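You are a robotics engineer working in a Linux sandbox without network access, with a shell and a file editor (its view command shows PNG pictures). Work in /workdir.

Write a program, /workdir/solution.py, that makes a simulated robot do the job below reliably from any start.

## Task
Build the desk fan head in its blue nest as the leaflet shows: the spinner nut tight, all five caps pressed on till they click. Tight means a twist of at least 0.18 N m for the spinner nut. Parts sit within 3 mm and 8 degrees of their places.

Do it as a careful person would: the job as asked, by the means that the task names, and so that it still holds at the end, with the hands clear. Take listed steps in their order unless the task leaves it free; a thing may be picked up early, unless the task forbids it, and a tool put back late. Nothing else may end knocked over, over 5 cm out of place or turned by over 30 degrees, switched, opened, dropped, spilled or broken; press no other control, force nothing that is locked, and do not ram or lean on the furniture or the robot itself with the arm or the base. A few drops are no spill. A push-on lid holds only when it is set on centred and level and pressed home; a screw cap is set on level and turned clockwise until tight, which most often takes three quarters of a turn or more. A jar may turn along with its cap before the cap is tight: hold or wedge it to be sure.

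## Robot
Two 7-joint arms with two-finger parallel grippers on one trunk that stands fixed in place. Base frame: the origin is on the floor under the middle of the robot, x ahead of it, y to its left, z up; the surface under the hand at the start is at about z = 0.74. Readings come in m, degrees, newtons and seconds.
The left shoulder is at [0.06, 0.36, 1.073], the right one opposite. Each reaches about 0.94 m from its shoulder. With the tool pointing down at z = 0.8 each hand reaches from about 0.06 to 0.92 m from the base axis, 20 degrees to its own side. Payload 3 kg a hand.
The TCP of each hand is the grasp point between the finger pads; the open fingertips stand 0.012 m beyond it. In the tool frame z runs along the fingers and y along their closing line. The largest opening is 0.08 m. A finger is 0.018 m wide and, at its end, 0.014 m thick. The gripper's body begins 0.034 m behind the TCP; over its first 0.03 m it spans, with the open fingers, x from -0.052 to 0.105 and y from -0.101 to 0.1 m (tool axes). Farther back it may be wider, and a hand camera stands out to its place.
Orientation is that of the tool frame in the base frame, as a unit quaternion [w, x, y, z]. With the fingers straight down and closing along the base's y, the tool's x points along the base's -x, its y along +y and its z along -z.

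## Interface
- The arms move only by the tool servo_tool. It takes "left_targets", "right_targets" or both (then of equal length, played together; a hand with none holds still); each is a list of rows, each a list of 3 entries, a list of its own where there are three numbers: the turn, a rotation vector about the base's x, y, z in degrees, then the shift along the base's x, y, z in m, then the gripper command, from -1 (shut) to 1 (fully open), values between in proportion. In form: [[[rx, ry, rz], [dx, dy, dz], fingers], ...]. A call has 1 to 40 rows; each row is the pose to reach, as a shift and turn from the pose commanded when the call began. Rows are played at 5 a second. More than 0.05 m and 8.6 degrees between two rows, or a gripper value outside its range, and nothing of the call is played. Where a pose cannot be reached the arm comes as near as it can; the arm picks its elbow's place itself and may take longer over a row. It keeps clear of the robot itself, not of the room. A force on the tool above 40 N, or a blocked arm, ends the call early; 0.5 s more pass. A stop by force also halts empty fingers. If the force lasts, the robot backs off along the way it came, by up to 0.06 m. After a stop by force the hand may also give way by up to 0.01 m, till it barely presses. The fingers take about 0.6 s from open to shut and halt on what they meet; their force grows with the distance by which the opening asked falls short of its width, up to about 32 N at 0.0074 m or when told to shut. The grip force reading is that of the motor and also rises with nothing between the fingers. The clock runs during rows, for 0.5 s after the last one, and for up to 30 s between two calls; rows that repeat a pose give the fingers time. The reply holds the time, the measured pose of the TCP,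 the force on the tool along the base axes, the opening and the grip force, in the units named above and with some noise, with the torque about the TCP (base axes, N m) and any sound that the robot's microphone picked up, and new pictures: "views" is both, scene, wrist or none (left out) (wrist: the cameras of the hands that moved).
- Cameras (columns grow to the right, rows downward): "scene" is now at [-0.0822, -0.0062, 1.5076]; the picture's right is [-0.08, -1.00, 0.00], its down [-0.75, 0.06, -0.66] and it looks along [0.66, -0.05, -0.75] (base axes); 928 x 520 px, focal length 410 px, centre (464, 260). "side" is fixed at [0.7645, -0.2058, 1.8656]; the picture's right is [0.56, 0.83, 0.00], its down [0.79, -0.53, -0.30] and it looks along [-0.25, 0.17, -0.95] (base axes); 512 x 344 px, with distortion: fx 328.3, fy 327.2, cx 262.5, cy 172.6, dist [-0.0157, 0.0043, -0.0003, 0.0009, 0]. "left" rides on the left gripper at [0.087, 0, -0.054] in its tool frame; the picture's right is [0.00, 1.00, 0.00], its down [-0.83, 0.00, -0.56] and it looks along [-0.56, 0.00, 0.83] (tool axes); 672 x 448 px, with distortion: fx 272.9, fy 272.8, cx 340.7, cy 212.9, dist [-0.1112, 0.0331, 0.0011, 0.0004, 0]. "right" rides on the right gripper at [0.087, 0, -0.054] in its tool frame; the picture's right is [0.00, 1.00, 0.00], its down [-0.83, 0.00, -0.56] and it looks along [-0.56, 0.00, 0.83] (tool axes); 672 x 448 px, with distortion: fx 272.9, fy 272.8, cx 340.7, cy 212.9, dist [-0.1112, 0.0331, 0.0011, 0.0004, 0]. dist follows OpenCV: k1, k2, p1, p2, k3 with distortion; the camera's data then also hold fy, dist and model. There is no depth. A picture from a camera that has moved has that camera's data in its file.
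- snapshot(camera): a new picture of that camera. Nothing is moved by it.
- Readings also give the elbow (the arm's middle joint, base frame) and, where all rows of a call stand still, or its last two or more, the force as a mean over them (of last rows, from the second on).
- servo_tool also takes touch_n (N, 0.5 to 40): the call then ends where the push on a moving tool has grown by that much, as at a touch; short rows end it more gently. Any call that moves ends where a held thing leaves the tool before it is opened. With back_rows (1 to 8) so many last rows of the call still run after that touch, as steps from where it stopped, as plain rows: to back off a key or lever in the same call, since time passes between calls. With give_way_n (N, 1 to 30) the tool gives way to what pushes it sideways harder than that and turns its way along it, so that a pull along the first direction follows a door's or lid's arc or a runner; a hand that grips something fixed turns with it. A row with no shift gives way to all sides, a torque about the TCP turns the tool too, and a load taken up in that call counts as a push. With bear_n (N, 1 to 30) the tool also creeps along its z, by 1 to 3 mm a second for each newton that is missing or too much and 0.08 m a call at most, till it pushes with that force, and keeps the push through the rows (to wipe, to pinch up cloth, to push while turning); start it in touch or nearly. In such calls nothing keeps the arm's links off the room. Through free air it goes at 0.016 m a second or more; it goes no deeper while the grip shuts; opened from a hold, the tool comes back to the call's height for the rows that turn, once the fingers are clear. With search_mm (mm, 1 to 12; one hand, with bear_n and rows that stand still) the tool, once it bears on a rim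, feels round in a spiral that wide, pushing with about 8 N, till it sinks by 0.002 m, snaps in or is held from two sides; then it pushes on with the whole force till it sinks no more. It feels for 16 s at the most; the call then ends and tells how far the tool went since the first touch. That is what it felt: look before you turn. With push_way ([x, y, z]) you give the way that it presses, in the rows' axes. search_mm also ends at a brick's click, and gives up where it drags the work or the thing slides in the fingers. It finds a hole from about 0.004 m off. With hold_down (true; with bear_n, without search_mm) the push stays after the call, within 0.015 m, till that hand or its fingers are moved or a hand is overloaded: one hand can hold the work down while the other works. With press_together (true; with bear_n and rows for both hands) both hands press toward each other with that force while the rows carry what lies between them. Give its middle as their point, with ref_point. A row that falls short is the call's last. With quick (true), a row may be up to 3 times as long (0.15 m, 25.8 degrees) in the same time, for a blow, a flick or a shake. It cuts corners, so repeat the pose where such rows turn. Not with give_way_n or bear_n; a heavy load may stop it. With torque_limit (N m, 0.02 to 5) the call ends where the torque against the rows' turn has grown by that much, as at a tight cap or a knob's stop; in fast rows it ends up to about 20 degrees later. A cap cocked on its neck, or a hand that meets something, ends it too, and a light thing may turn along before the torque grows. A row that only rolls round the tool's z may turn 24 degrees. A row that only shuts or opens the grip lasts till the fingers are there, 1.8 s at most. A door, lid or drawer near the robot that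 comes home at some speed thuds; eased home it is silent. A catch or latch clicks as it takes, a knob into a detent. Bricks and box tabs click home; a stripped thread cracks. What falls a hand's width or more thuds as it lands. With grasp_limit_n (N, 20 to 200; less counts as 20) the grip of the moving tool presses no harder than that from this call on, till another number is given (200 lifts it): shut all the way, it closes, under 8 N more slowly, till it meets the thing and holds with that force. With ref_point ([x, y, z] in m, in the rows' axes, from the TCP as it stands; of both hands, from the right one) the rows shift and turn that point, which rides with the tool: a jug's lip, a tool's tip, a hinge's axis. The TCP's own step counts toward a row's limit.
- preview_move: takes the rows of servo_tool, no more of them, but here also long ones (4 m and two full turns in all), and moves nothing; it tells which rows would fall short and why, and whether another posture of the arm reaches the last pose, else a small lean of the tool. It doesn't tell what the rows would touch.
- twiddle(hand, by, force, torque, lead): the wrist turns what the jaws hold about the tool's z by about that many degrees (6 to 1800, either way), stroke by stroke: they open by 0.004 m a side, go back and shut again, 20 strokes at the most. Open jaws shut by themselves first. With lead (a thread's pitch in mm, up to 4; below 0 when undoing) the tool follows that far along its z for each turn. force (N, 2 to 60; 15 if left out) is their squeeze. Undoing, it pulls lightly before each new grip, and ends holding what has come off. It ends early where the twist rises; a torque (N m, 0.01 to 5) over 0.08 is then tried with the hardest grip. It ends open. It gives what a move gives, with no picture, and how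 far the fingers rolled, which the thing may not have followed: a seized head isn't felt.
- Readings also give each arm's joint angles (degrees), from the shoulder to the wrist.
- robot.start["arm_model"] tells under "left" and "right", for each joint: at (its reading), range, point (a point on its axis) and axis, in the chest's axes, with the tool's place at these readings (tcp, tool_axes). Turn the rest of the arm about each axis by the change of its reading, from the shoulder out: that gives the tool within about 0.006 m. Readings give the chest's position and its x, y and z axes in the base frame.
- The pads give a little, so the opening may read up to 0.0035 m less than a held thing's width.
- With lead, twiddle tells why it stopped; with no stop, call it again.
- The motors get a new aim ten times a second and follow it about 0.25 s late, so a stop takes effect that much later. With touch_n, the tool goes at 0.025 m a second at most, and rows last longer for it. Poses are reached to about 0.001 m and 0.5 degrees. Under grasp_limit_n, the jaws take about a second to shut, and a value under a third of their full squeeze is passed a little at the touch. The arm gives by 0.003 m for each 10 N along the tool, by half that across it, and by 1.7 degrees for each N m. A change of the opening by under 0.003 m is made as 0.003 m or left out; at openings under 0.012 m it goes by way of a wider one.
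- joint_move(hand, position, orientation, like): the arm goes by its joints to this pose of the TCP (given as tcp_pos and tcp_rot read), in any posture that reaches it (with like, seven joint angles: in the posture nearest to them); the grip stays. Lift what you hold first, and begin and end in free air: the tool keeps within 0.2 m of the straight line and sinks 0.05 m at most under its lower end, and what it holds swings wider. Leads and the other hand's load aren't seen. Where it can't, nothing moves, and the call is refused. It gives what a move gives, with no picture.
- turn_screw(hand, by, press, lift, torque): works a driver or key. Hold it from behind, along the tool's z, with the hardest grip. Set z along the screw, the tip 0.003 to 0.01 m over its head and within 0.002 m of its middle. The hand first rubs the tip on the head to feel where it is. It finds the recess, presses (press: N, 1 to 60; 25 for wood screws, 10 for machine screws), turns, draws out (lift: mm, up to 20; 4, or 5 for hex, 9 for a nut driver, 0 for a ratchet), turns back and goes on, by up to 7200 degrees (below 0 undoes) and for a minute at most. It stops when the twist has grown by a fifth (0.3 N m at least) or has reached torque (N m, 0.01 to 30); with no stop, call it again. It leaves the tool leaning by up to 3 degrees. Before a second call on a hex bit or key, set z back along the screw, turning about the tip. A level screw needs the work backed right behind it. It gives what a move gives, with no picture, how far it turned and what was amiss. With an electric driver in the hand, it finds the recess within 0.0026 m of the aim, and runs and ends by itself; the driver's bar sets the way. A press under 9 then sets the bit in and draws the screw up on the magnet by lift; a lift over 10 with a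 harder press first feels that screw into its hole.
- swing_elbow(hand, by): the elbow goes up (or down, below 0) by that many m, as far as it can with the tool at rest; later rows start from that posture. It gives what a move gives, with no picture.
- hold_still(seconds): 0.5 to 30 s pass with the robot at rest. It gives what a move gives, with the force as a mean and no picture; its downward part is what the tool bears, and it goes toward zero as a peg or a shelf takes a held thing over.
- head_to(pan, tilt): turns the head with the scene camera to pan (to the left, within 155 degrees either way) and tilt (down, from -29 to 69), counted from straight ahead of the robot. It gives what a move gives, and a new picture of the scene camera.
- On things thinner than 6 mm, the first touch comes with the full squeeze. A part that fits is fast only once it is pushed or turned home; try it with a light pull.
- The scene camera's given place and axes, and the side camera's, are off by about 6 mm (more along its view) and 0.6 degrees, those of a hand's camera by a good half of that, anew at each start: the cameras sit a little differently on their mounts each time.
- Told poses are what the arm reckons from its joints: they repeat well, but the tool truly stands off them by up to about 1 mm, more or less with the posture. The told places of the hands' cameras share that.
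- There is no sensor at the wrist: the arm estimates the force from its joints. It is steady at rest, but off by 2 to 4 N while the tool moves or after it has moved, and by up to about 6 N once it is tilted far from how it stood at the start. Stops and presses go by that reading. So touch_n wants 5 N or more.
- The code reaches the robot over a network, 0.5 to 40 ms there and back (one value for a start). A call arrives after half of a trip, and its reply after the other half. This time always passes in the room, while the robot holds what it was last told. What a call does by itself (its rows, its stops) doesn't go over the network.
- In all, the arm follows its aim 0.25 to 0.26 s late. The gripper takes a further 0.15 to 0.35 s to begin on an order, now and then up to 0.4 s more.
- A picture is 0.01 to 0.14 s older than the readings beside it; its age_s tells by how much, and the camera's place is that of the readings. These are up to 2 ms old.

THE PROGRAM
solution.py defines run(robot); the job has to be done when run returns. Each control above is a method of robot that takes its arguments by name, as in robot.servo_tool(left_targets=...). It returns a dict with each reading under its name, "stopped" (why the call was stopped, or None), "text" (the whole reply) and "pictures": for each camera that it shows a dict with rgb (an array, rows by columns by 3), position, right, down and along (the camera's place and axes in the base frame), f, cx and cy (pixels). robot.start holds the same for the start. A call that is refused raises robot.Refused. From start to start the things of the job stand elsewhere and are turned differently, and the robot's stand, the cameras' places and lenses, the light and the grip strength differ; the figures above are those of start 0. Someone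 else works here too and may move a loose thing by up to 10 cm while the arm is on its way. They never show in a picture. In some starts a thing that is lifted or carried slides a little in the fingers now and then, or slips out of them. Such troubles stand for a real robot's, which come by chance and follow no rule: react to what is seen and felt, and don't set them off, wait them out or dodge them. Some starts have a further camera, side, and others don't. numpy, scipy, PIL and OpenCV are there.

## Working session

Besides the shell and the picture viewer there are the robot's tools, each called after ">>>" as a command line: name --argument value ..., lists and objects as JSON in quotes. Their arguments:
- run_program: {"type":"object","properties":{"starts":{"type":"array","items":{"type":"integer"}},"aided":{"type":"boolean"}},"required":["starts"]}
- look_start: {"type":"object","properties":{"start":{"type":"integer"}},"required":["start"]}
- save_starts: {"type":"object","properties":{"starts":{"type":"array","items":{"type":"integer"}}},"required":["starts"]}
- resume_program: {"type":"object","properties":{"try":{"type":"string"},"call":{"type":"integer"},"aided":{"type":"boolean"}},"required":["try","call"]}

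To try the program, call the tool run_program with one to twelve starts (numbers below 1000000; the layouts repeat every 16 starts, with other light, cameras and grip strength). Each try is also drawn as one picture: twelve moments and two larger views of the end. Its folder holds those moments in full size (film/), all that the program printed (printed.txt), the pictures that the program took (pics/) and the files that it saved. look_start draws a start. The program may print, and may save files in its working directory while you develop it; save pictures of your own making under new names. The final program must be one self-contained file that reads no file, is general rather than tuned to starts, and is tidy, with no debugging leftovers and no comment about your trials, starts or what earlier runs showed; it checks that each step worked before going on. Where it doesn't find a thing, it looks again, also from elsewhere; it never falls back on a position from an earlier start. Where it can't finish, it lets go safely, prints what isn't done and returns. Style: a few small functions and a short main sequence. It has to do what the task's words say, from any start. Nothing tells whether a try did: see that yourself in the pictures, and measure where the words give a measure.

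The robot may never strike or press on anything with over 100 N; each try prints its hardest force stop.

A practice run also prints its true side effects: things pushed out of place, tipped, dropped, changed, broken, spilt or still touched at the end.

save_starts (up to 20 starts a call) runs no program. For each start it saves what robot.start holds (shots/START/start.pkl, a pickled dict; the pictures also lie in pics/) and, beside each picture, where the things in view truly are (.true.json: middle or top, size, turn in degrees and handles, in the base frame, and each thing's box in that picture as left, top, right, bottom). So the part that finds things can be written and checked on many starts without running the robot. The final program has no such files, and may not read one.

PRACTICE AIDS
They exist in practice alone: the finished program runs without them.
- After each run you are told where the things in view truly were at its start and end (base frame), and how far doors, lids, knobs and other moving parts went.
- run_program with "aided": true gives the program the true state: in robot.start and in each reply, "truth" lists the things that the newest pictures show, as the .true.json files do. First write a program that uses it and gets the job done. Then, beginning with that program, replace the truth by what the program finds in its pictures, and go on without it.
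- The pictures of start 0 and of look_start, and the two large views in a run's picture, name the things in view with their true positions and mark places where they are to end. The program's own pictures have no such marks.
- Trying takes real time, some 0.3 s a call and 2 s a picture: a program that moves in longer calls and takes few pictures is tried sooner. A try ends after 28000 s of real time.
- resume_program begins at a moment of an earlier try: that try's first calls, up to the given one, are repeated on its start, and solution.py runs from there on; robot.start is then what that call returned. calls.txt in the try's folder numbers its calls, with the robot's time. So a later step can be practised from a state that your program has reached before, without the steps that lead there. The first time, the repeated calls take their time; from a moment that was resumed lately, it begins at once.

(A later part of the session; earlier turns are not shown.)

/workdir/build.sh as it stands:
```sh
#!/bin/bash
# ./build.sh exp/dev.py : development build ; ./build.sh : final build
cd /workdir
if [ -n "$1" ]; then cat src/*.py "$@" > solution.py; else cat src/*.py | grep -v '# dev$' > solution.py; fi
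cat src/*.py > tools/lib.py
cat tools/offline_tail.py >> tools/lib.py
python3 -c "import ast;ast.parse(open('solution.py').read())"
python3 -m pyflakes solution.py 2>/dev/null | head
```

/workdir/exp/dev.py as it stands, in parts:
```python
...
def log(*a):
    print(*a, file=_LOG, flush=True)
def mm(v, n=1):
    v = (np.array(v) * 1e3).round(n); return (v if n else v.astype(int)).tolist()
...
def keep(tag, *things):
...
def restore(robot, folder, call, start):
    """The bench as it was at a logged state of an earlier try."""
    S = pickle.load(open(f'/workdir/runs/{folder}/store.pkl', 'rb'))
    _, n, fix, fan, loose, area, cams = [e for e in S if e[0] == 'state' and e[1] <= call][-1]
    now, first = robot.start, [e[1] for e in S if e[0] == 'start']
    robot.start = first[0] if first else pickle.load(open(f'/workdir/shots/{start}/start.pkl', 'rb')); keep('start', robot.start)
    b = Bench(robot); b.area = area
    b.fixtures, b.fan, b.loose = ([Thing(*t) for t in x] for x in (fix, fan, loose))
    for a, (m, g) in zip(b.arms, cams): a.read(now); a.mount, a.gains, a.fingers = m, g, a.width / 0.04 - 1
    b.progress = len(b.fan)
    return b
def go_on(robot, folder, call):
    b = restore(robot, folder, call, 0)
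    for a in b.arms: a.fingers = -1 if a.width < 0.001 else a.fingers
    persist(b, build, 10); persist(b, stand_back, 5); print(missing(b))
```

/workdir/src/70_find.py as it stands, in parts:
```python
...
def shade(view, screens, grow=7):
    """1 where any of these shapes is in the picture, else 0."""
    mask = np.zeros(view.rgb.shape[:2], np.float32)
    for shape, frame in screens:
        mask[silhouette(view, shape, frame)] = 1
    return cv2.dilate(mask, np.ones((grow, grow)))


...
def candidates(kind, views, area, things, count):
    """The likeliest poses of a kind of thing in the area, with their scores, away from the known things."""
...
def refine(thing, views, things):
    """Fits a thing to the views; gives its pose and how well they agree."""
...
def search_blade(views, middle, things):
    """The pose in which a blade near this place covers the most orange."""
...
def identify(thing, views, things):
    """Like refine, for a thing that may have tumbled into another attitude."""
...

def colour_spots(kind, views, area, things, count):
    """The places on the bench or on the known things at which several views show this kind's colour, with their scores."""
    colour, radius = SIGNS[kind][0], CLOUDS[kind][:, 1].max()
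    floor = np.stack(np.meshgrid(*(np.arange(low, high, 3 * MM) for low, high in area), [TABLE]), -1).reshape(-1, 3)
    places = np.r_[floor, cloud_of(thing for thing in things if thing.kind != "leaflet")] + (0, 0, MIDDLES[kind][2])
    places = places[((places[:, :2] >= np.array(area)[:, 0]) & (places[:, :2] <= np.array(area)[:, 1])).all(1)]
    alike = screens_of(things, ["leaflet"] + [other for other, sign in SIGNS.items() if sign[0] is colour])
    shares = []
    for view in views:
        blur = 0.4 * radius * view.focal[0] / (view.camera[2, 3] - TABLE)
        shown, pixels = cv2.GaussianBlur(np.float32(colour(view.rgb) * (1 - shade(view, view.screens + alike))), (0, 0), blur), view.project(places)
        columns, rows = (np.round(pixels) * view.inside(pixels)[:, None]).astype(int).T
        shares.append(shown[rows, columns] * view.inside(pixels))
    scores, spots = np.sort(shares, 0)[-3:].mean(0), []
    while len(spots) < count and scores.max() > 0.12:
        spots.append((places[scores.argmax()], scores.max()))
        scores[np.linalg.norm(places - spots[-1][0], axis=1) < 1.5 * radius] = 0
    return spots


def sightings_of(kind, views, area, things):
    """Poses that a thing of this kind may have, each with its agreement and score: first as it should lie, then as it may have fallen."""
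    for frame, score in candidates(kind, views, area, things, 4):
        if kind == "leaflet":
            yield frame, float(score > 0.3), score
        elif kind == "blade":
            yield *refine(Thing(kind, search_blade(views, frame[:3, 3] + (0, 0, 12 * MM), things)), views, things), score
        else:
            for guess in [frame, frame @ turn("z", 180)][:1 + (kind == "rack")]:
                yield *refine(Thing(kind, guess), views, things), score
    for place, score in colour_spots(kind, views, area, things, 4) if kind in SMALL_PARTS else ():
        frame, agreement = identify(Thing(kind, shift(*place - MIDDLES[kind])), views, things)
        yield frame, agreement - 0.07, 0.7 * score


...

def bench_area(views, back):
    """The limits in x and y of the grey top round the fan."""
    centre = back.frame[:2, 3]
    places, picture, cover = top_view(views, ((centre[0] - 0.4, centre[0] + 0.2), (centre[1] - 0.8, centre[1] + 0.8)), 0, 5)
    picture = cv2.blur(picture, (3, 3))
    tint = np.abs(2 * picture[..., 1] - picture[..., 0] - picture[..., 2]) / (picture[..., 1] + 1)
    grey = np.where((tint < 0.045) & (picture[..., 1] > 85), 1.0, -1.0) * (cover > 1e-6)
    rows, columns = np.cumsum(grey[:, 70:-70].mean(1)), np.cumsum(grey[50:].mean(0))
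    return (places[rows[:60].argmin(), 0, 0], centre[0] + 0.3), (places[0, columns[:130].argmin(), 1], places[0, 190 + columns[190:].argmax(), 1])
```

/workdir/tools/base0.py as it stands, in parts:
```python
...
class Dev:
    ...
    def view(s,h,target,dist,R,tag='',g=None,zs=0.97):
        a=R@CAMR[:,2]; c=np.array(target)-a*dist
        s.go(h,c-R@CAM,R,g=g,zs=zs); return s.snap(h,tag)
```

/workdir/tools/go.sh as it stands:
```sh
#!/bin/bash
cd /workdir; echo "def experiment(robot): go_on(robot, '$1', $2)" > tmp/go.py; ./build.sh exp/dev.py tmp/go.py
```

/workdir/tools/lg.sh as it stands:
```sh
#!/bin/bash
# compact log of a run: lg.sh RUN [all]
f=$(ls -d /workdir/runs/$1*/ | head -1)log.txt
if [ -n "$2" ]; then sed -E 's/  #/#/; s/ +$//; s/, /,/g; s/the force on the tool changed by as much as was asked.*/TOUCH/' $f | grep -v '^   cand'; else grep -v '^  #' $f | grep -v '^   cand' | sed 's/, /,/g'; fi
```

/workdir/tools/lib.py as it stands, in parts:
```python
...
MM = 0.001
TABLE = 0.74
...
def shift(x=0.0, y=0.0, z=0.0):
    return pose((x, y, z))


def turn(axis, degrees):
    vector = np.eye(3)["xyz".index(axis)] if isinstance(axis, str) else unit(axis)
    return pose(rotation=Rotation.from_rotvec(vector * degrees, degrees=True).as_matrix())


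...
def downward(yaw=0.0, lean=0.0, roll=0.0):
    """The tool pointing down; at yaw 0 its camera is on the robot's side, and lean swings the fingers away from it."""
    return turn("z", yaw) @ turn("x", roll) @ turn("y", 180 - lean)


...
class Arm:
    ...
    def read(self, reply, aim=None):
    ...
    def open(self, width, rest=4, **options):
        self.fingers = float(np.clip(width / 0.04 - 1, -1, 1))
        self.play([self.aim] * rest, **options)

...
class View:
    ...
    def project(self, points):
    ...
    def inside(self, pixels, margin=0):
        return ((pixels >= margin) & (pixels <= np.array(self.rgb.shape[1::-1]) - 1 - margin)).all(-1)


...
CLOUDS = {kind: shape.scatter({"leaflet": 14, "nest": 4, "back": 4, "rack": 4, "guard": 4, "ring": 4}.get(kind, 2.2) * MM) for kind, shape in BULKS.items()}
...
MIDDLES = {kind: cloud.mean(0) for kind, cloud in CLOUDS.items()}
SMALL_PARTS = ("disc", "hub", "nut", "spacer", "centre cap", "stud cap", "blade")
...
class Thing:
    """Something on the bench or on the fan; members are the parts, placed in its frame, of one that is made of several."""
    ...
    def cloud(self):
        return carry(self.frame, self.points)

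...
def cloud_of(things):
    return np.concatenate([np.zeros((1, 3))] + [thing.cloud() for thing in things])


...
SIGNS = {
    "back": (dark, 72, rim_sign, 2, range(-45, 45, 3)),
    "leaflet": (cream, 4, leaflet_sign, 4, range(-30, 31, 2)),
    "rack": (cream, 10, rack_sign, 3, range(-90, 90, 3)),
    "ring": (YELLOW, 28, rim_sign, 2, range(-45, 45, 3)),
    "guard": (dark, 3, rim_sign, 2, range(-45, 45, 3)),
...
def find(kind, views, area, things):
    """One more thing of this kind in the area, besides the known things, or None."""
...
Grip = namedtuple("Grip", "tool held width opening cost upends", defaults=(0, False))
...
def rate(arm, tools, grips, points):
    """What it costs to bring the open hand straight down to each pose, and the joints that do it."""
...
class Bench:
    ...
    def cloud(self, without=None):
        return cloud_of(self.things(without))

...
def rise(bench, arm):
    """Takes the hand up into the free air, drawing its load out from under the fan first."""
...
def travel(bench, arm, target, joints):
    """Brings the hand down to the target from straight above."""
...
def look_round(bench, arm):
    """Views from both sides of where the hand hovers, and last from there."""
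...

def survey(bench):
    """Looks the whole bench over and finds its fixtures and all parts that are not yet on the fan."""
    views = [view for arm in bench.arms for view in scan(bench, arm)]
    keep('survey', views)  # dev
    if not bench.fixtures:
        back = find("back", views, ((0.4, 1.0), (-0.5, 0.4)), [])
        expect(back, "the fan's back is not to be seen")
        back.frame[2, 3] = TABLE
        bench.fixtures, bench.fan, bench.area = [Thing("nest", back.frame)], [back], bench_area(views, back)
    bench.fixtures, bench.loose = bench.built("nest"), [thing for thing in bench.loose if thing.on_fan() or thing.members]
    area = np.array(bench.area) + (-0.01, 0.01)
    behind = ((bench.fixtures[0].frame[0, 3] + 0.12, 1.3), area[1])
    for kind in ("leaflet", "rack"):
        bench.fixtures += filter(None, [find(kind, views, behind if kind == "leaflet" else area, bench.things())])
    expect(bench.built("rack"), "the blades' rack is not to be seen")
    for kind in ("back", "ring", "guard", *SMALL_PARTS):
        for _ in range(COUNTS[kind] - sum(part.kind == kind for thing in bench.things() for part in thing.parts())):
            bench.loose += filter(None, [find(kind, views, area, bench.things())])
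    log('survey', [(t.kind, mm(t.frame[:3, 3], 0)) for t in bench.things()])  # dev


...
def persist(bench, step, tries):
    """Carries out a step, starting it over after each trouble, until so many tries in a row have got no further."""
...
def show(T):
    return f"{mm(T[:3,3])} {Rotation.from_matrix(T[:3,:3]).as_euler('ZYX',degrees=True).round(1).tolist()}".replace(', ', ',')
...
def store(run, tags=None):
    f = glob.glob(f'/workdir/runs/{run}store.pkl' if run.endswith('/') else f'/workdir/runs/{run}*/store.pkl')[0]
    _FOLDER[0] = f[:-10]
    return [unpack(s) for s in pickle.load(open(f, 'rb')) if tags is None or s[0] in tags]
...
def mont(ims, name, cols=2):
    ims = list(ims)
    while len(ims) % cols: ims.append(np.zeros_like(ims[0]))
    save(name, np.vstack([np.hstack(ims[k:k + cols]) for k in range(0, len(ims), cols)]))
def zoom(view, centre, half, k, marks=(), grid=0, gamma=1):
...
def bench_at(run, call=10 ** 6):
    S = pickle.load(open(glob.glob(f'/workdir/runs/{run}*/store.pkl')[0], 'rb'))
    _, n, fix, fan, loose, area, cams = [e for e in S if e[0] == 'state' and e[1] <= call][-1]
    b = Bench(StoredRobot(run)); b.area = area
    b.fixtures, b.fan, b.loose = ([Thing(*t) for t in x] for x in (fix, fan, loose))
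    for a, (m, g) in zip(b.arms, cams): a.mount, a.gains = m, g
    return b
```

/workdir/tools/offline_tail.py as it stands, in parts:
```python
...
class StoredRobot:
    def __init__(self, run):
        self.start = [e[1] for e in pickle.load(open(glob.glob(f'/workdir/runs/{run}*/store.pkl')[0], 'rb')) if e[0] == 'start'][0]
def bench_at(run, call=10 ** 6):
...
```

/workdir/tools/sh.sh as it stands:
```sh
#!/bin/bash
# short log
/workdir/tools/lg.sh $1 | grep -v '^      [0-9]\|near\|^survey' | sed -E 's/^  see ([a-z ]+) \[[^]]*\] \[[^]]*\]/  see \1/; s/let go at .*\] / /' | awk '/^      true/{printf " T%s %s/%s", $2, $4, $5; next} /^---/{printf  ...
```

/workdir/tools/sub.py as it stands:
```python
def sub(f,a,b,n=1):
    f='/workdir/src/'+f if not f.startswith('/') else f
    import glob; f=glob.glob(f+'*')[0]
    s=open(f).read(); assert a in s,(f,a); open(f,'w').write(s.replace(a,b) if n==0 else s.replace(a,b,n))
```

```bash
cd /workdir; grep 'cand spacer' runs/038*/log.txt | head -12; tools/sh.sh 038 | head -24; grep FAILED runs/038*/log.txt
```

```text
   cand spacer [401.6,-23.3,740.1] [-0.0,-0.0,0.0] 0.2 0.2
   cand spacer [401.5,3.3,740.0] [-0.0,-0.0,0.0] 0.17 0.13
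   cand spacer [516.5,-177.0,739.9] [0.0,-0.0,0.0] 0.15 0.28
   cand spacer [535.3,-237.0,740.1] [-0.0,0.0,-0.0] 0.14 0.22
   cand spacer [483.8,-61.9,742.8] [151.0,76.1,168.0] 0.67 0.29
   cand spacer [492.9,10.1,754.5] [57.8,24.9,1.9] 0.66 0.25
   cand spacer [492.0,-8.7,751.6] [-58.9,33.5,2.2] 0.66 0.28
   cand spacer [487.8,22.9,740.3] [-0.2,21.3,-0.6] 0.66 0.61
   cand spacer [401.3,-23.1,740.1] [0.0,-0.0,0.0] 0.18 0.18
   cand spacer [398.6,-199.5,740.1] [0.0,-0.0,0.0] 0.16 0.04
   cand spacer [402.0,-90.7,739.8] [-0.0,0.0,-0.0] 0.16 0.16
   cand spacer [400.9,4.5,740.0] [-0.0,-0.0,0.0] 0.16 0.1

FAILED no spacer can be taken
#47 |TAKE back left 0.0 any None lean 0.0
 see back 0.79 0.83 3 [604.7,-169.8,738.8] [0.1,0.0,0.0] | shut 7.4 [5.2,9.7]
 load back [-0.2,-0.7,0.3] [0.1,0.1,-0.2] 0.74 w 7.4 tcp [0.1,0.6,100.1] [75.0,-0.4,-180.0] |PUT lean -0.4 | short 0.8
 lies [565.2,370.8,731.0] [-0.2,0.1,0.1] 1.0 1.0
#81 |TAKE spacer left 10.7 any None lean -42.0
 see spacer 0.45 0.54 3 [492.3,-57.2,742.8] [-144.0,88.7,-143.5] T[-57.4,413.1,75.9] 15/91 | shut 0.0 [3.6,18.9]
FAILED the fingers did not get hold of the spacer
#123 |TAKE back left 0.1 setting nest lean 0.0
 see back 0.81 0.88 3 [565.3,371.0,731.0] [-0.2,0.1,0.1] | shut 7.8 [5.2,9.7]
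 load back [0.0,-0.4,0.2] [0.1,-0.1,-0.1] 0.74 w 7.8 tcp [0.1,0.1,99.4] [60.0,-0.0,-180.0]
 load back [0.1,0.1,-0.0] [0.0,-0.0,0.0] 0.74 w 7.8 tcp [0.1,0.1,99.4] [59.9,0.0,-180.0]
 base nest [-1.8,-0.3,-0.2] [-0.1,-0.0,-0.0] 0.87 3 0.0 | sink -0.8 [0.6,-0.3]
 seated back [0.8,-0.0,-1.1] [-0.0,-0.1,0.2] 0.88
FAILED no spacer can be taken
FAILED no spacer can be taken
FAILED no spacer can be taken
FAILED no spacer can be taken
FAILED no spacer can be taken
#270 |TAKE spacer right 5.7 any None lean 18.0
 see spacer 0.08 0.08 3 [491.9,-5.3,763.5] [165.2,78.7,-15.3] T[-69.3,178.0,-116.8] 14/79
FAILED the spacer is not where it was
FAILED no spacer can be taken
FAILED no spacer can be taken
FAILED the fingers did not get hold of the spacer
FAILED no spacer can be taken
FAILED no spacer can be taken
FAILED no spacer can be taken
FAILED no spacer can be taken
FAILED no spacer can be taken
FAILED the spacer is not where it was
FAILED no spacer can be taken
FAILED the fingers did not get hold of the spacer
```

```bash
cd /workdir/tools; python3 - <<'E'
from sub import sub
sub('70','''["leaflet"] + [other for other, sign in SIGNS.items() if sign[0] is colour])''','''["leaflet"] + ["rack"] * (colour is white) + [other for other, sign in SIGNS.items() if sign[0] is colour])''')
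E
cd ..; ./build.sh exp/dev.py; cd tools; cat > o2.py <<'E'
from lib import *
import sys,lib
run,kind=sys.argv[1:3]; P=np.array(eval(sys.argv[3]))*MM
b=bench_at(run,int(sys.argv[4]))
S=store(run,['survey']); lib.log=lambda *a: print(*a) if a[0].startswith('   cand') else 0
things=[t for t in b.things() if t.kind!=kind or t in b.fan]
for i in eval(sys.argv[5]):
    views=S[i][1]; t0=time.time()
    t=find(kind,views,np.array(b.area)+(-.01,.01),things); print('=>',t and show(t.frame),round(time.time()-t0))
vs=[v for v in views if v.inside(v.project(P))]
mont([zoom(v,v.project(P),40,4) for v in vs][:6],'a.png',3)
E
python3 o2.py 038_start19 spacer '(616,-185,801)' 280 '(0,)'
```

```text
Traceback (most recent call last):
  File "/workdir/tools/o2.py", line 4, in <module>
    b=bench_at(run,int(sys.argv[4]))
  File "/workdir/tools/lib.py", line 1924, in bench_at
    b = Bench(StoredRobot(run)); b.area = area
  File "/workdir/tools/lib.py", line 1332, in __init__
    self.arms = [Arm(robot, side) for side in ("left", "right")]
                 ~~~^^^^^^^^^^^^^
  File "/workdir/tools/lib.py", line 168, in __init__
    self.told_mount = inverse(self.tool) @ camera_pose(start["pictures"][side])
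                                                       ~~~~~~~~~~~~~~~~~^^^^^^
KeyError: 'left'
```

View /workdir/tmp/a.png

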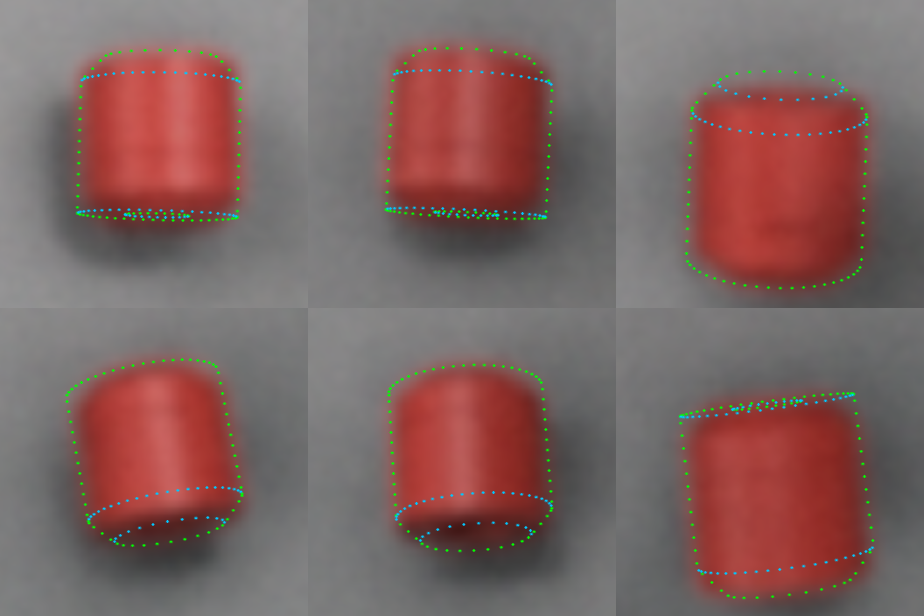

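```bash
cd /workdir; sed -i "s/if e\[0\] == 'start'\]\[0\]/if e[0] == 'start'][-1]/" tools/offline_tail.py; sed -i "s/robot.start = first\[0\]/robot.start = first[-1]/" exp/dev.py; ./build.sh exp/dev.py; cd tools; python3 o2.py 038_start19 spacer '(616,-185,801)' 280 '(0,)'
```

```text
   cand spacer [401.8,-26.4,740.0] [0.0,0.0,0.0] 0.2 0.17
   cand spacer [401.5,3.3,740.0] [-0.0,-0.0,0.0] 0.17 0.13
   cand spacer [510.0,-178.9,739.9] [0.0,-0.0,-0.0] 0.15 0.2
   cand spacer [396.8,-494.8,740.1] [0.0,-0.0,-0.0] 0.14 0.07
   cand spacer [562.6,185.0,740.0] [0.0,0.0,0.0] 0.5 -0.07
   cand spacer [571.6,167.0,740.0] [0.0,0.0,0.0] 0.5 -0.07
   cand spacer [580.6,188.0,740.0] [0.0,0.0,0.0] 0.49 -0.07
   cand spacer [547.6,173.0,740.0] [0.0,0.0,0.0] 0.49 -0.07
=> None 3
```

View /workdir/tmp/a.png

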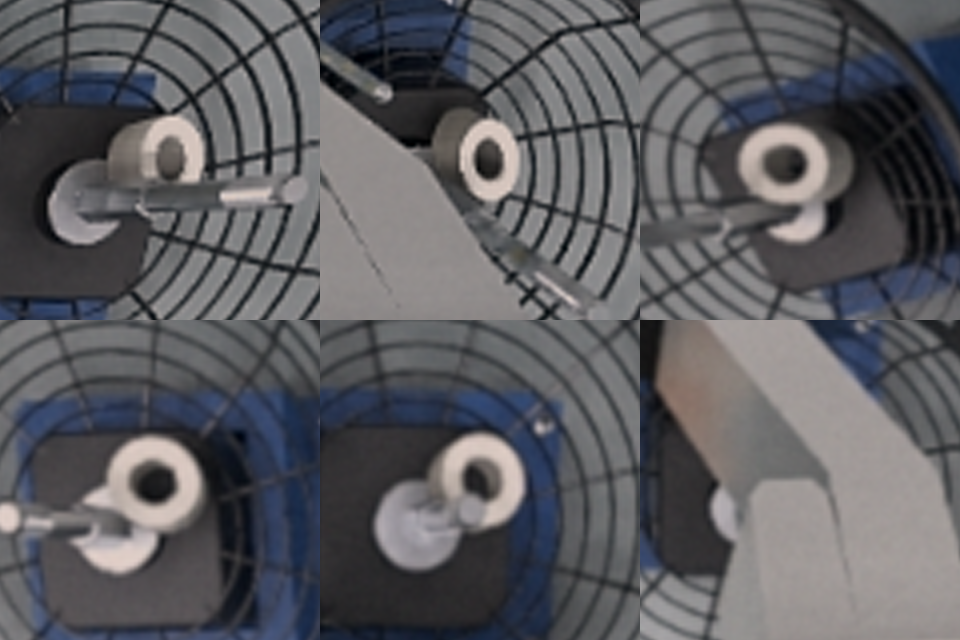

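```bash
cd /workdir/tools; python3 - <<'E'
s=open('/workdir/src/70_find.py').read()
a,b=s.index('def colour_spots('),s.index('def sightings_of(')
s=s[:a]+'''def blob_strength(view, colour, radius, blank, places):
    """How much each place looks like the middle of a blob of this colour and size, leaving out the blank shapes."""
    shown, pixels = np.float32(colour(view.rgb) * (1 - shade(view, view.screens + blank, 5))), view.project(places)
    size, inside = radius * view.focal[0] / (view.camera[2, 3] - TABLE), view.inside(pixels)
    blobs = cv2.GaussianBlur(shown, (0, 0), 0.7 * size) - 1.3 * cv2.GaussianBlur(shown, (0, 0), 2 * size)
    columns, rows = (np.round(pixels) * inside[:, None]).astype(int).T
    return 2 * blobs[rows, columns] * inside


def colour_spots(kind, views, area, things, count):
    """The places on the bench or on the known things at which several views show this kind's colour, with their scores."""
    colour, radius = SIGNS[kind][0], CLOUDS[kind][:, 1].max()
    floor = np.stack(np.meshgrid(*(np.arange(low, high, 3 * MM) for low, high in area), [TABLE]), -1).reshape(-1, 3)
    places = np.r_[floor, cloud_of(thing for thing in things if thing.kind != "leaflet")] + (0, 0, MIDDLES[kind][2])
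    places = places[((places[:, :2] >= np.array(area)[:, 0]) & (places[:, :2] <= np.array(area)[:, 1])).all(1)]
    alike = ["leaflet"] + ["rack", "back"] * (colour is white) + [other for other, sign in SIGNS.items() if sign[0] is colour]
    blank = [(thing.bulk if colour is dark else thing.shape, thing.frame) for thing in things if thing.kind in alike]
    scores, spots = np.sort([blob_strength(view, colour, radius, blank, places) for view in views], 0)[-3:].mean(0), []
    while len(spots) < count and scores.max() > 0.1:
        spots.append((places[scores.argmax()], scores.max()))
        scores[np.linalg.norm(places - spots[-1][0], axis=1) < 1.5 * radius] = 0
    return spots


'''+s[b:]
open('/workdir/src/70_find.py','w').write(s)
E
cd ..; ./build.sh exp/dev.py; cd tools; python3 o2.py 038_start19 spacer '(616,-185,801)' 280 '(0,1,2,5,6,7)' | grep -v ',740.[0-9]\] .-\?0.0,-\?0.0,-\?0.0\] 0.[012]'
```

```text
   cand spacer [510.0,-178.9,739.9] [0.0,-0.0,-0.0] 0.15 0.2
   cand spacer [619.6,-181.3,803.4] [-69.1,83.8,-7.4] 0.32 0.45
   cand spacer [397.6,-11.2,744.0] [-119.1,41.3,49.3] 0.3 0.45
   cand spacer [399.0,44.9,744.7] [-179.5,60.8,0.3] 0.28 0.42
   cand spacer [623.2,-192.2,788.5] [119.3,82.1,178.8] 0.26 0.43
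=> [619.6,-181.3,803.4] [-69.1,83.8,-7.4] 4
   cand spacer [401.5,-24.8,739.8] [0.0,-0.0,0.0] 0.18 0.16
   cand spacer [403.0,-90.6,739.9] [0.0,-0.0,-0.0] 0.16 0.1
   cand spacer [396.8,-8.5,742.2] [-119.8,40.4,46.8] 0.34 0.34
   cand spacer [621.6,-181.7,801.6] [-2.0,77.6,-1.9] 0.31 0.45
   cand spacer [395.6,204.5,740.4] [-119.7,43.5,47.8] 0.31 0.27
   cand spacer [398.7,35.3,744.3] [-116.9,42.9,51.1] 0.29 0.22
=> [621.6,-181.7,801.6] [-2.0,77.6,-1.9] 4
   cand spacer [563.4,374.2,740.4] [0.0,0.0,0.0] 0.56 0.47
   cand spacer [578.2,355.1,739.8] [-0.0,-0.0,0.0] 0.36 0.51
   cand spacer [400.8,-25.9,739.8] [0.0,-0.0,0.0] 0.23 0.14
   cand spacer [397.2,-8.5,743.7] [-179.8,61.3,0.4] 0.3 0.28
   cand spacer [395.7,10.2,741.0] [-118.6,42.5,49.4] 0.26 0.29
   cand spacer [396.0,33.3,738.0] [-119.3,40.9,46.6] 0.26 0.38
   cand spacer [382.9,185.7,753.4] [178.2,64.2,178.4] 0.25 0.47
=> [563.4,374.2,740.4] [0.0,0.0,0.0] 4
   cand spacer [401.4,-24.9,739.8] [0.0,-0.0,0.0] 0.2 0.15
   cand spacer [397.5,-9.4,744.3] [-117.9,43.2,51.2] 0.32 0.29
   cand spacer [622.9,-184.4,800.5] [1.1,-5.9,6.7] 0.32 0.36
   cand spacer [397.6,32.2,744.5] [-118.2,42.8,51.0] 0.27 0.32
   cand spacer [398.3,5.3,746.1] [-118.4,42.6,50.8] 0.27 0.32
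=> [622.9,-184.4,800.5] [1.1,-5.9,6.7] 4
   cand spacer [401.3,-25.9,739.8] [-0.0,0.0,0.0] 0.21 0.13
   cand spacer [397.6,-10.7,744.7] [-117.8,43.1,51.4] 0.34 0.29
   cand spacer [618.0,-186.1,798.9] [1.2,49.5,-5.8] 0.32 0.45
   cand spacer [395.3,8.6,741.0] [-118.5,43.9,50.5] 0.3 0.3
   cand spacer [398.9,34.3,743.1] [-117.8,40.3,47.8] 0.3 0.39
=> [618.0,-186.1,798.9] [1.2,49.5,-5.8] 3
   cand spacer [401.7,-13.1,748.2] [161.3,65.8,-11.4] 0.34 0.23
   cand spacer [385.6,32.3,755.4] [-179.8,61.3,179.9] 0.34 0.5
   cand spacer [618.3,-186.1,805.9] [149.3,83.7,179.5] 0.31 0.42
   cand spacer [399.2,22.8,744.7] [179.9,57.9,-0.5] 0.31 0.39
=> [385.6,32.3,755.4] [-179.8,61.3,179.9] 4
```

```bash
cd /workdir/tools; python3 - <<'E'
from sub import sub
s=open('/workdir/src/70_find.py').read()
a,b=s.index('def sightings_of('),s.index('def bench_area(')
s=s[:a]+'''def find(kind, views, area, things, least=0.35):
    """One more thing of this kind on the bench, besides the known things, that agrees at least so well with the views, or None."""
    found = []
    for frame, score in candidates(kind, views, area, things, 4):
        if kind == "leaflet":
            return Thing(kind, frame) if score > 0.3 else None
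        if kind == "blade":
            frame = search_blade(views, frame[:3, 3] + (0, 0, 12 * MM), things)
        for guess in [frame, frame @ turn("z", 180)][:1 + (kind == "rack")]:
            fitted, agreement = refine(Thing(kind, guess), views, things)
            log('   cand', kind, show(fitted), round(score, 2), round(agreement, 2))  # dev
            found += [(agreement + score, Thing(kind, fitted))] * int(agreement > least and agreement + score > 2 * least)
        if found and (kind == "blade" or score > 0.5 and agreement > 0.6):
            break
    return max(found, key=lambda entry: entry[0])[1] if found else None


'''+s[b:]
open('/workdir/src/70_find.py','w').write(s)
sub('70','(view.camera[2, 3] - TABLE), view.inside','(view.camera[2, 3] - np.median(places[:, 2])), view.inside')
sub('70',"this kind's colour, with their scores.","this kind's colour.")
sub('70','''        spots.append((places[scores.argmax()], scores.max()))
        scores[np.linalg.norm(places - spots[-1][0], axis=1)''','''        spots.append(places[scores.argmax()])
        log('   spot', kind, mm(spots[-1]), round(scores.max(), 2))  # dev
        scores[np.linalg.norm(places - spots[-1], axis=1)''')
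sub('80','''def survey(bench):''','''def inspect(bench, place):
    """Views of a place from as close above it as a hand gets."""
    tools = [shift(*place + (0, 0, height * MM)) @ downward(yaw, -15) for height in (50, 70, 100, 130) for yaw in range(0, 360, 30)]
    costs, joints = zip(*(rate(arm, tools, [Grip(None, None, 0, 80 * MM)] * len(tools), bench.cloud() + (0, 0, 15 * MM)) for arm in bench.arms))
    costs = np.array(costs) + [50 * tool[2, 3] for tool in tools]
    side, best = np.unravel_index(costs.argmin(), costs.shape)
    if np.isinf(costs.min()):
        return []
    bench.arms[side].open(80 * MM)
    travel(bench, bench.arms[side], tools[best], joints[side][best])
    return look_round(bench, bench.arms[side])


def track_down(bench, kind, views):
    """Looks closely at the spots, anywhere on the bench or the fan, that have a lost part's colour; gives the part, or None."""
    for spot in colour_spots(kind, views, np.array(bench.area) + (0.015, -0.015), bench.things(), 3):
        close = inspect(bench, spot)
        places = colour_spots(kind, close, spot[:2, None] + (-0.025, 0.025), bench.things(), 1) + [spot] if close else []
        fits = [identify(Thing(kind, shift(*place - MIDDLES[kind])), close, bench.things()) for place in places]
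        frame, agreement = max(fits, key=lambda entry: entry[1], default=(None, 0))
        log('  tracked', kind, fits and show(frame), round(agreement, 2), len(close)); fits and keep('see', kind, close, frame)  # dev
        if agreement > 0.5:
            return Thing(kind, frame)
    return None


def survey(bench):''')
sub('80','''            bench.loose += filter(None, [find(kind, views, area, bench.things())])
    log(''','''            thing = kind in SMALL_PARTS and (find(kind, views, area, bench.things(), 0.52) or track_down(bench, kind, views))
            bench.loose += filter(None, [thing or find(kind, views, area, bench.things())])
    log(''')
sub('80','''    bench.arms[side].open(80 * MM)
''','''    rise(bench, bench.arms[side])
    bench.arms[side].open(80 * MM)
''')
s=open('/workdir/exp/dev.py').read()
s=s.replace('''def go_on(robot, folder, call):
''','''def go_on(robot, folder, call, until=None, tries=5):
    global missing
    _missing = missing
    if until: missing = lambda b: _missing(b) if len(b.fan) < until else []
''').replace('persist(b, build, 10)','persist(b, build, tries)')
open('/workdir/exp/dev.py','w').write(s)
E
cd ..; tools/go.sh 035_start19 '67, 2, 2'
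```

```text
(no output)
```

>>> resume_program --try "035_start19" --call 67 --aided true

```text
start 19: the program ran to its end; ended at 377 s after 129 calls; force stops 0; side effects: none; picture: runs/039_start19/film.png
truly, at the start (base frame, m): spacer ring middle [0.444, -0.475, 0.744], turned 142.0 degrees; impeller hub middle [0.469, -0.392, 0.746], turned -30.0 degrees; fan blade middle [0.453, 0.27, 0.75], turned -144.0 degrees; fan blade middle [0.419, -0.062, 0.748], turned 109.0 degrees; fan blade middle [0.471, 0.116, 0.769], turned 0.0 degrees; fan blade middle [0.471, 0.066, 0.769], turned 0.0 degrees; fan blade middle [0.657, 0.252, 0.748], turned 58.0 degrees; fan blade middle [0.468, -0.22, 0.748], turned -95.0 degrees; clamp disc middle [0.512, -0.538, 0.744], turned -172.0 degrees; rim ring middle [0.697, 0.04, 0.755], turned 170.0 degrees; wire front guard middle [0.714, -0.394, 0.759], turned -101.0 degrees; spinner nut middle [0.565, -0.402, 0.748], turned 70.0 degrees; stud cap middle [0.53, 0.088, 0.747], turned -50.0 degrees; stud cap middle [0.586, -0.335, 0.747], turned 172.0 degrees; stud cap middle [0.762, -0.194, 0.747], turned 176.0 degrees; stud cap middle [0.456, -0.525, 0.747], turned 94.0 degrees
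truly, at the end (base frame, m): spacer ring middle [0.616, -0.184, 0.801], turned 145.0 degrees; impeller hub middle [0.469, -0.392, 0.746], turned -30.0 degrees; fan blade middle [0.453, 0.27, 0.75], turned -144.0 degrees; fan blade middle [0.419, -0.062, 0.748], turned 109.0 degrees; fan blade middle [0.471, 0.116, 0.769], turned 0.0 degrees; fan blade middle [0.471, 0.066, 0.769], turned 0.0 degrees; fan blade middle [0.657, 0.252, 0.748], turned 58.0 degrees; fan blade middle [0.468, -0.22, 0.748], turned -95.0 degrees; clamp disc middle [0.512, -0.538, 0.744], turned -172.0 degrees; rim ring middle [0.697, 0.04, 0.755], turned 170.0 degrees; wire front guard middle [0.714, -0.394, 0.759], turned -101.0 degrees; spinner nut middle [0.565, -0.402, 0.748], turned 70.0 degrees; stud cap middle [0.53, 0.088, 0.747], turned -50.0 degrees; stud cap middle [0.586, -0.335, 0.747], turned 172.0 degrees; stud cap middle [0.762, -0.194, 0.747], turned 176.0 degrees; stud cap middle [0.456, -0.525, 0.747], turned 94.0 degrees
no spacer can be taken
no spacer can be taken
['spacer', 'hub', 'blade', 'blade', 'blade', 'blade', 'blade', 'blade', 'disc', 'nut', 'ring', 'guard', 'stud cap', 'stud cap', 'stud cap', 'stud cap', 'centre cap']
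```

```bash
cd /workdir; tools/sh.sh 039 | head -40
```

```text
 spot spacer [623.7,-187.2,797.0] 0.44
 spot spacer [401.5,-12.0,745.0] 0.43
 spot spacer [404.5,39.0,745.0] 0.38
 spot spacer [623.7,-186.9,805.0] 0.34
 tracked spacer [626.1,-190.2,795.7] [-154.6,85.4,55.5] 0.42 3 T[-4.8,-0.0,7.6] 15/87
 tracked spacer [400.0,-10.4,740.0] [-0.0,-0.0,-0.0] 0.02 3 T[216.0,-173.6,56.5] 15/0
 tracked spacer [404.3,39.5,740.0] [0.0,-0.0,-0.0] 0.0 3 T[211.7,-223.5,56.5] 15/0
FAILED no spacer can be taken
 spot spacer [401.5,-9.0,745.0] 0.54
 spot spacer [401.5,9.0,745.0] 0.47
 spot spacer [404.5,33.0,745.0] 0.47
 tracked spacer [398.3,-0.0,738.3] [168.5,86.2,-101.9] 0.13 3 T[-79.3,211.9,179.9] 15/91
 tracked spacer [399.7,8.9,740.0] [0.0,-0.0,-0.0] 0.02 3 T[216.3,-192.9,56.5] 15/0
 tracked spacer [404.9,32.5,740.0] [-0.0,-0.0,0.0] 0.0 3 T[211.1,-216.5,56.5] 15/0
FAILED no spacer can be taken
cpu 50 calls 129 t 377
```

```bash
cd /workdir; ls; wc -l src/*; cat build.sh; ls tools exp; df -h /workdir | tail -1
```

```text
build.sh
exp
log.txt
pics
runs
shots
solution.py
src
start0
tmp
tools
   21 src/00_head.py
   69 src/10_geometry.py
  130 src/20_arm.py
   46 src/30_view.py
  107 src/40_shapes.py
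   96 src/50_fit.py
   56 src/52_search.py
   38 src/55_calibrate.py
  149 src/60_parts.py
  236 src/70_find.py
  169 src/74_grips.py
  202 src/76_plan.py
   30 src/78_bench.py
  189 src/80_move.py
  239 src/85_handle.py
  101 src/90_main.py
 1878 total
#!/bin/bash
# ./build.sh exp/dev.py : development build ; ./build.sh : final build
cd /workdir
if [ -n "$1" ]; then cat src/*.py "$@" > solution.py; else cat src/*.py | grep -v '# dev$' > solution.py; fi
cat src/*.py > tools/lib.py
cat tools/offline_tail.py >> tools/lib.py
python3 -c "import ast;ast.parse(open('solution.py').read())"
python3 -m pyflakes solution.py 2>/dev/null | head
exp:
calib.py
common.py
dev.py
devlib.py
e1.py
e10.py
e11.py
e2.py
e3.py
e4.py
e5.py
e6.py
e7.py
e8.py
e9.py
f1.py
f2.py
f3.py
f4.py
f5.py
g1.py
g1a.py
g2.py
g2a.py

tools:
b1.py
b2.py
b3.py
b4.py
b5.py
b6.py
ba.py
ba2.py
base0.py
far.py
fingerfit.py
geo.py
go.sh
h1.py
h2.py
h3.py
layouts.py
lg.sh
lib.py
m1.py
m2.py
m3.py
m4.py
m5.py
m6.py
m7.py
map.py
n1.py
o1.py
o2.py
offline_tail.py
olddata.py
p1.py
p2.py
pfit.py
s1.py
s2.py
s3.py
s4.py
s5.py
s6.py
seg.sh
sh.sh
stuck.py
sub.py
sym.py
symall.sh
t1.py
t2.py
v.py
w1.py
why.py
/dev/vda        252G  2.3G   79G   3% /
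```

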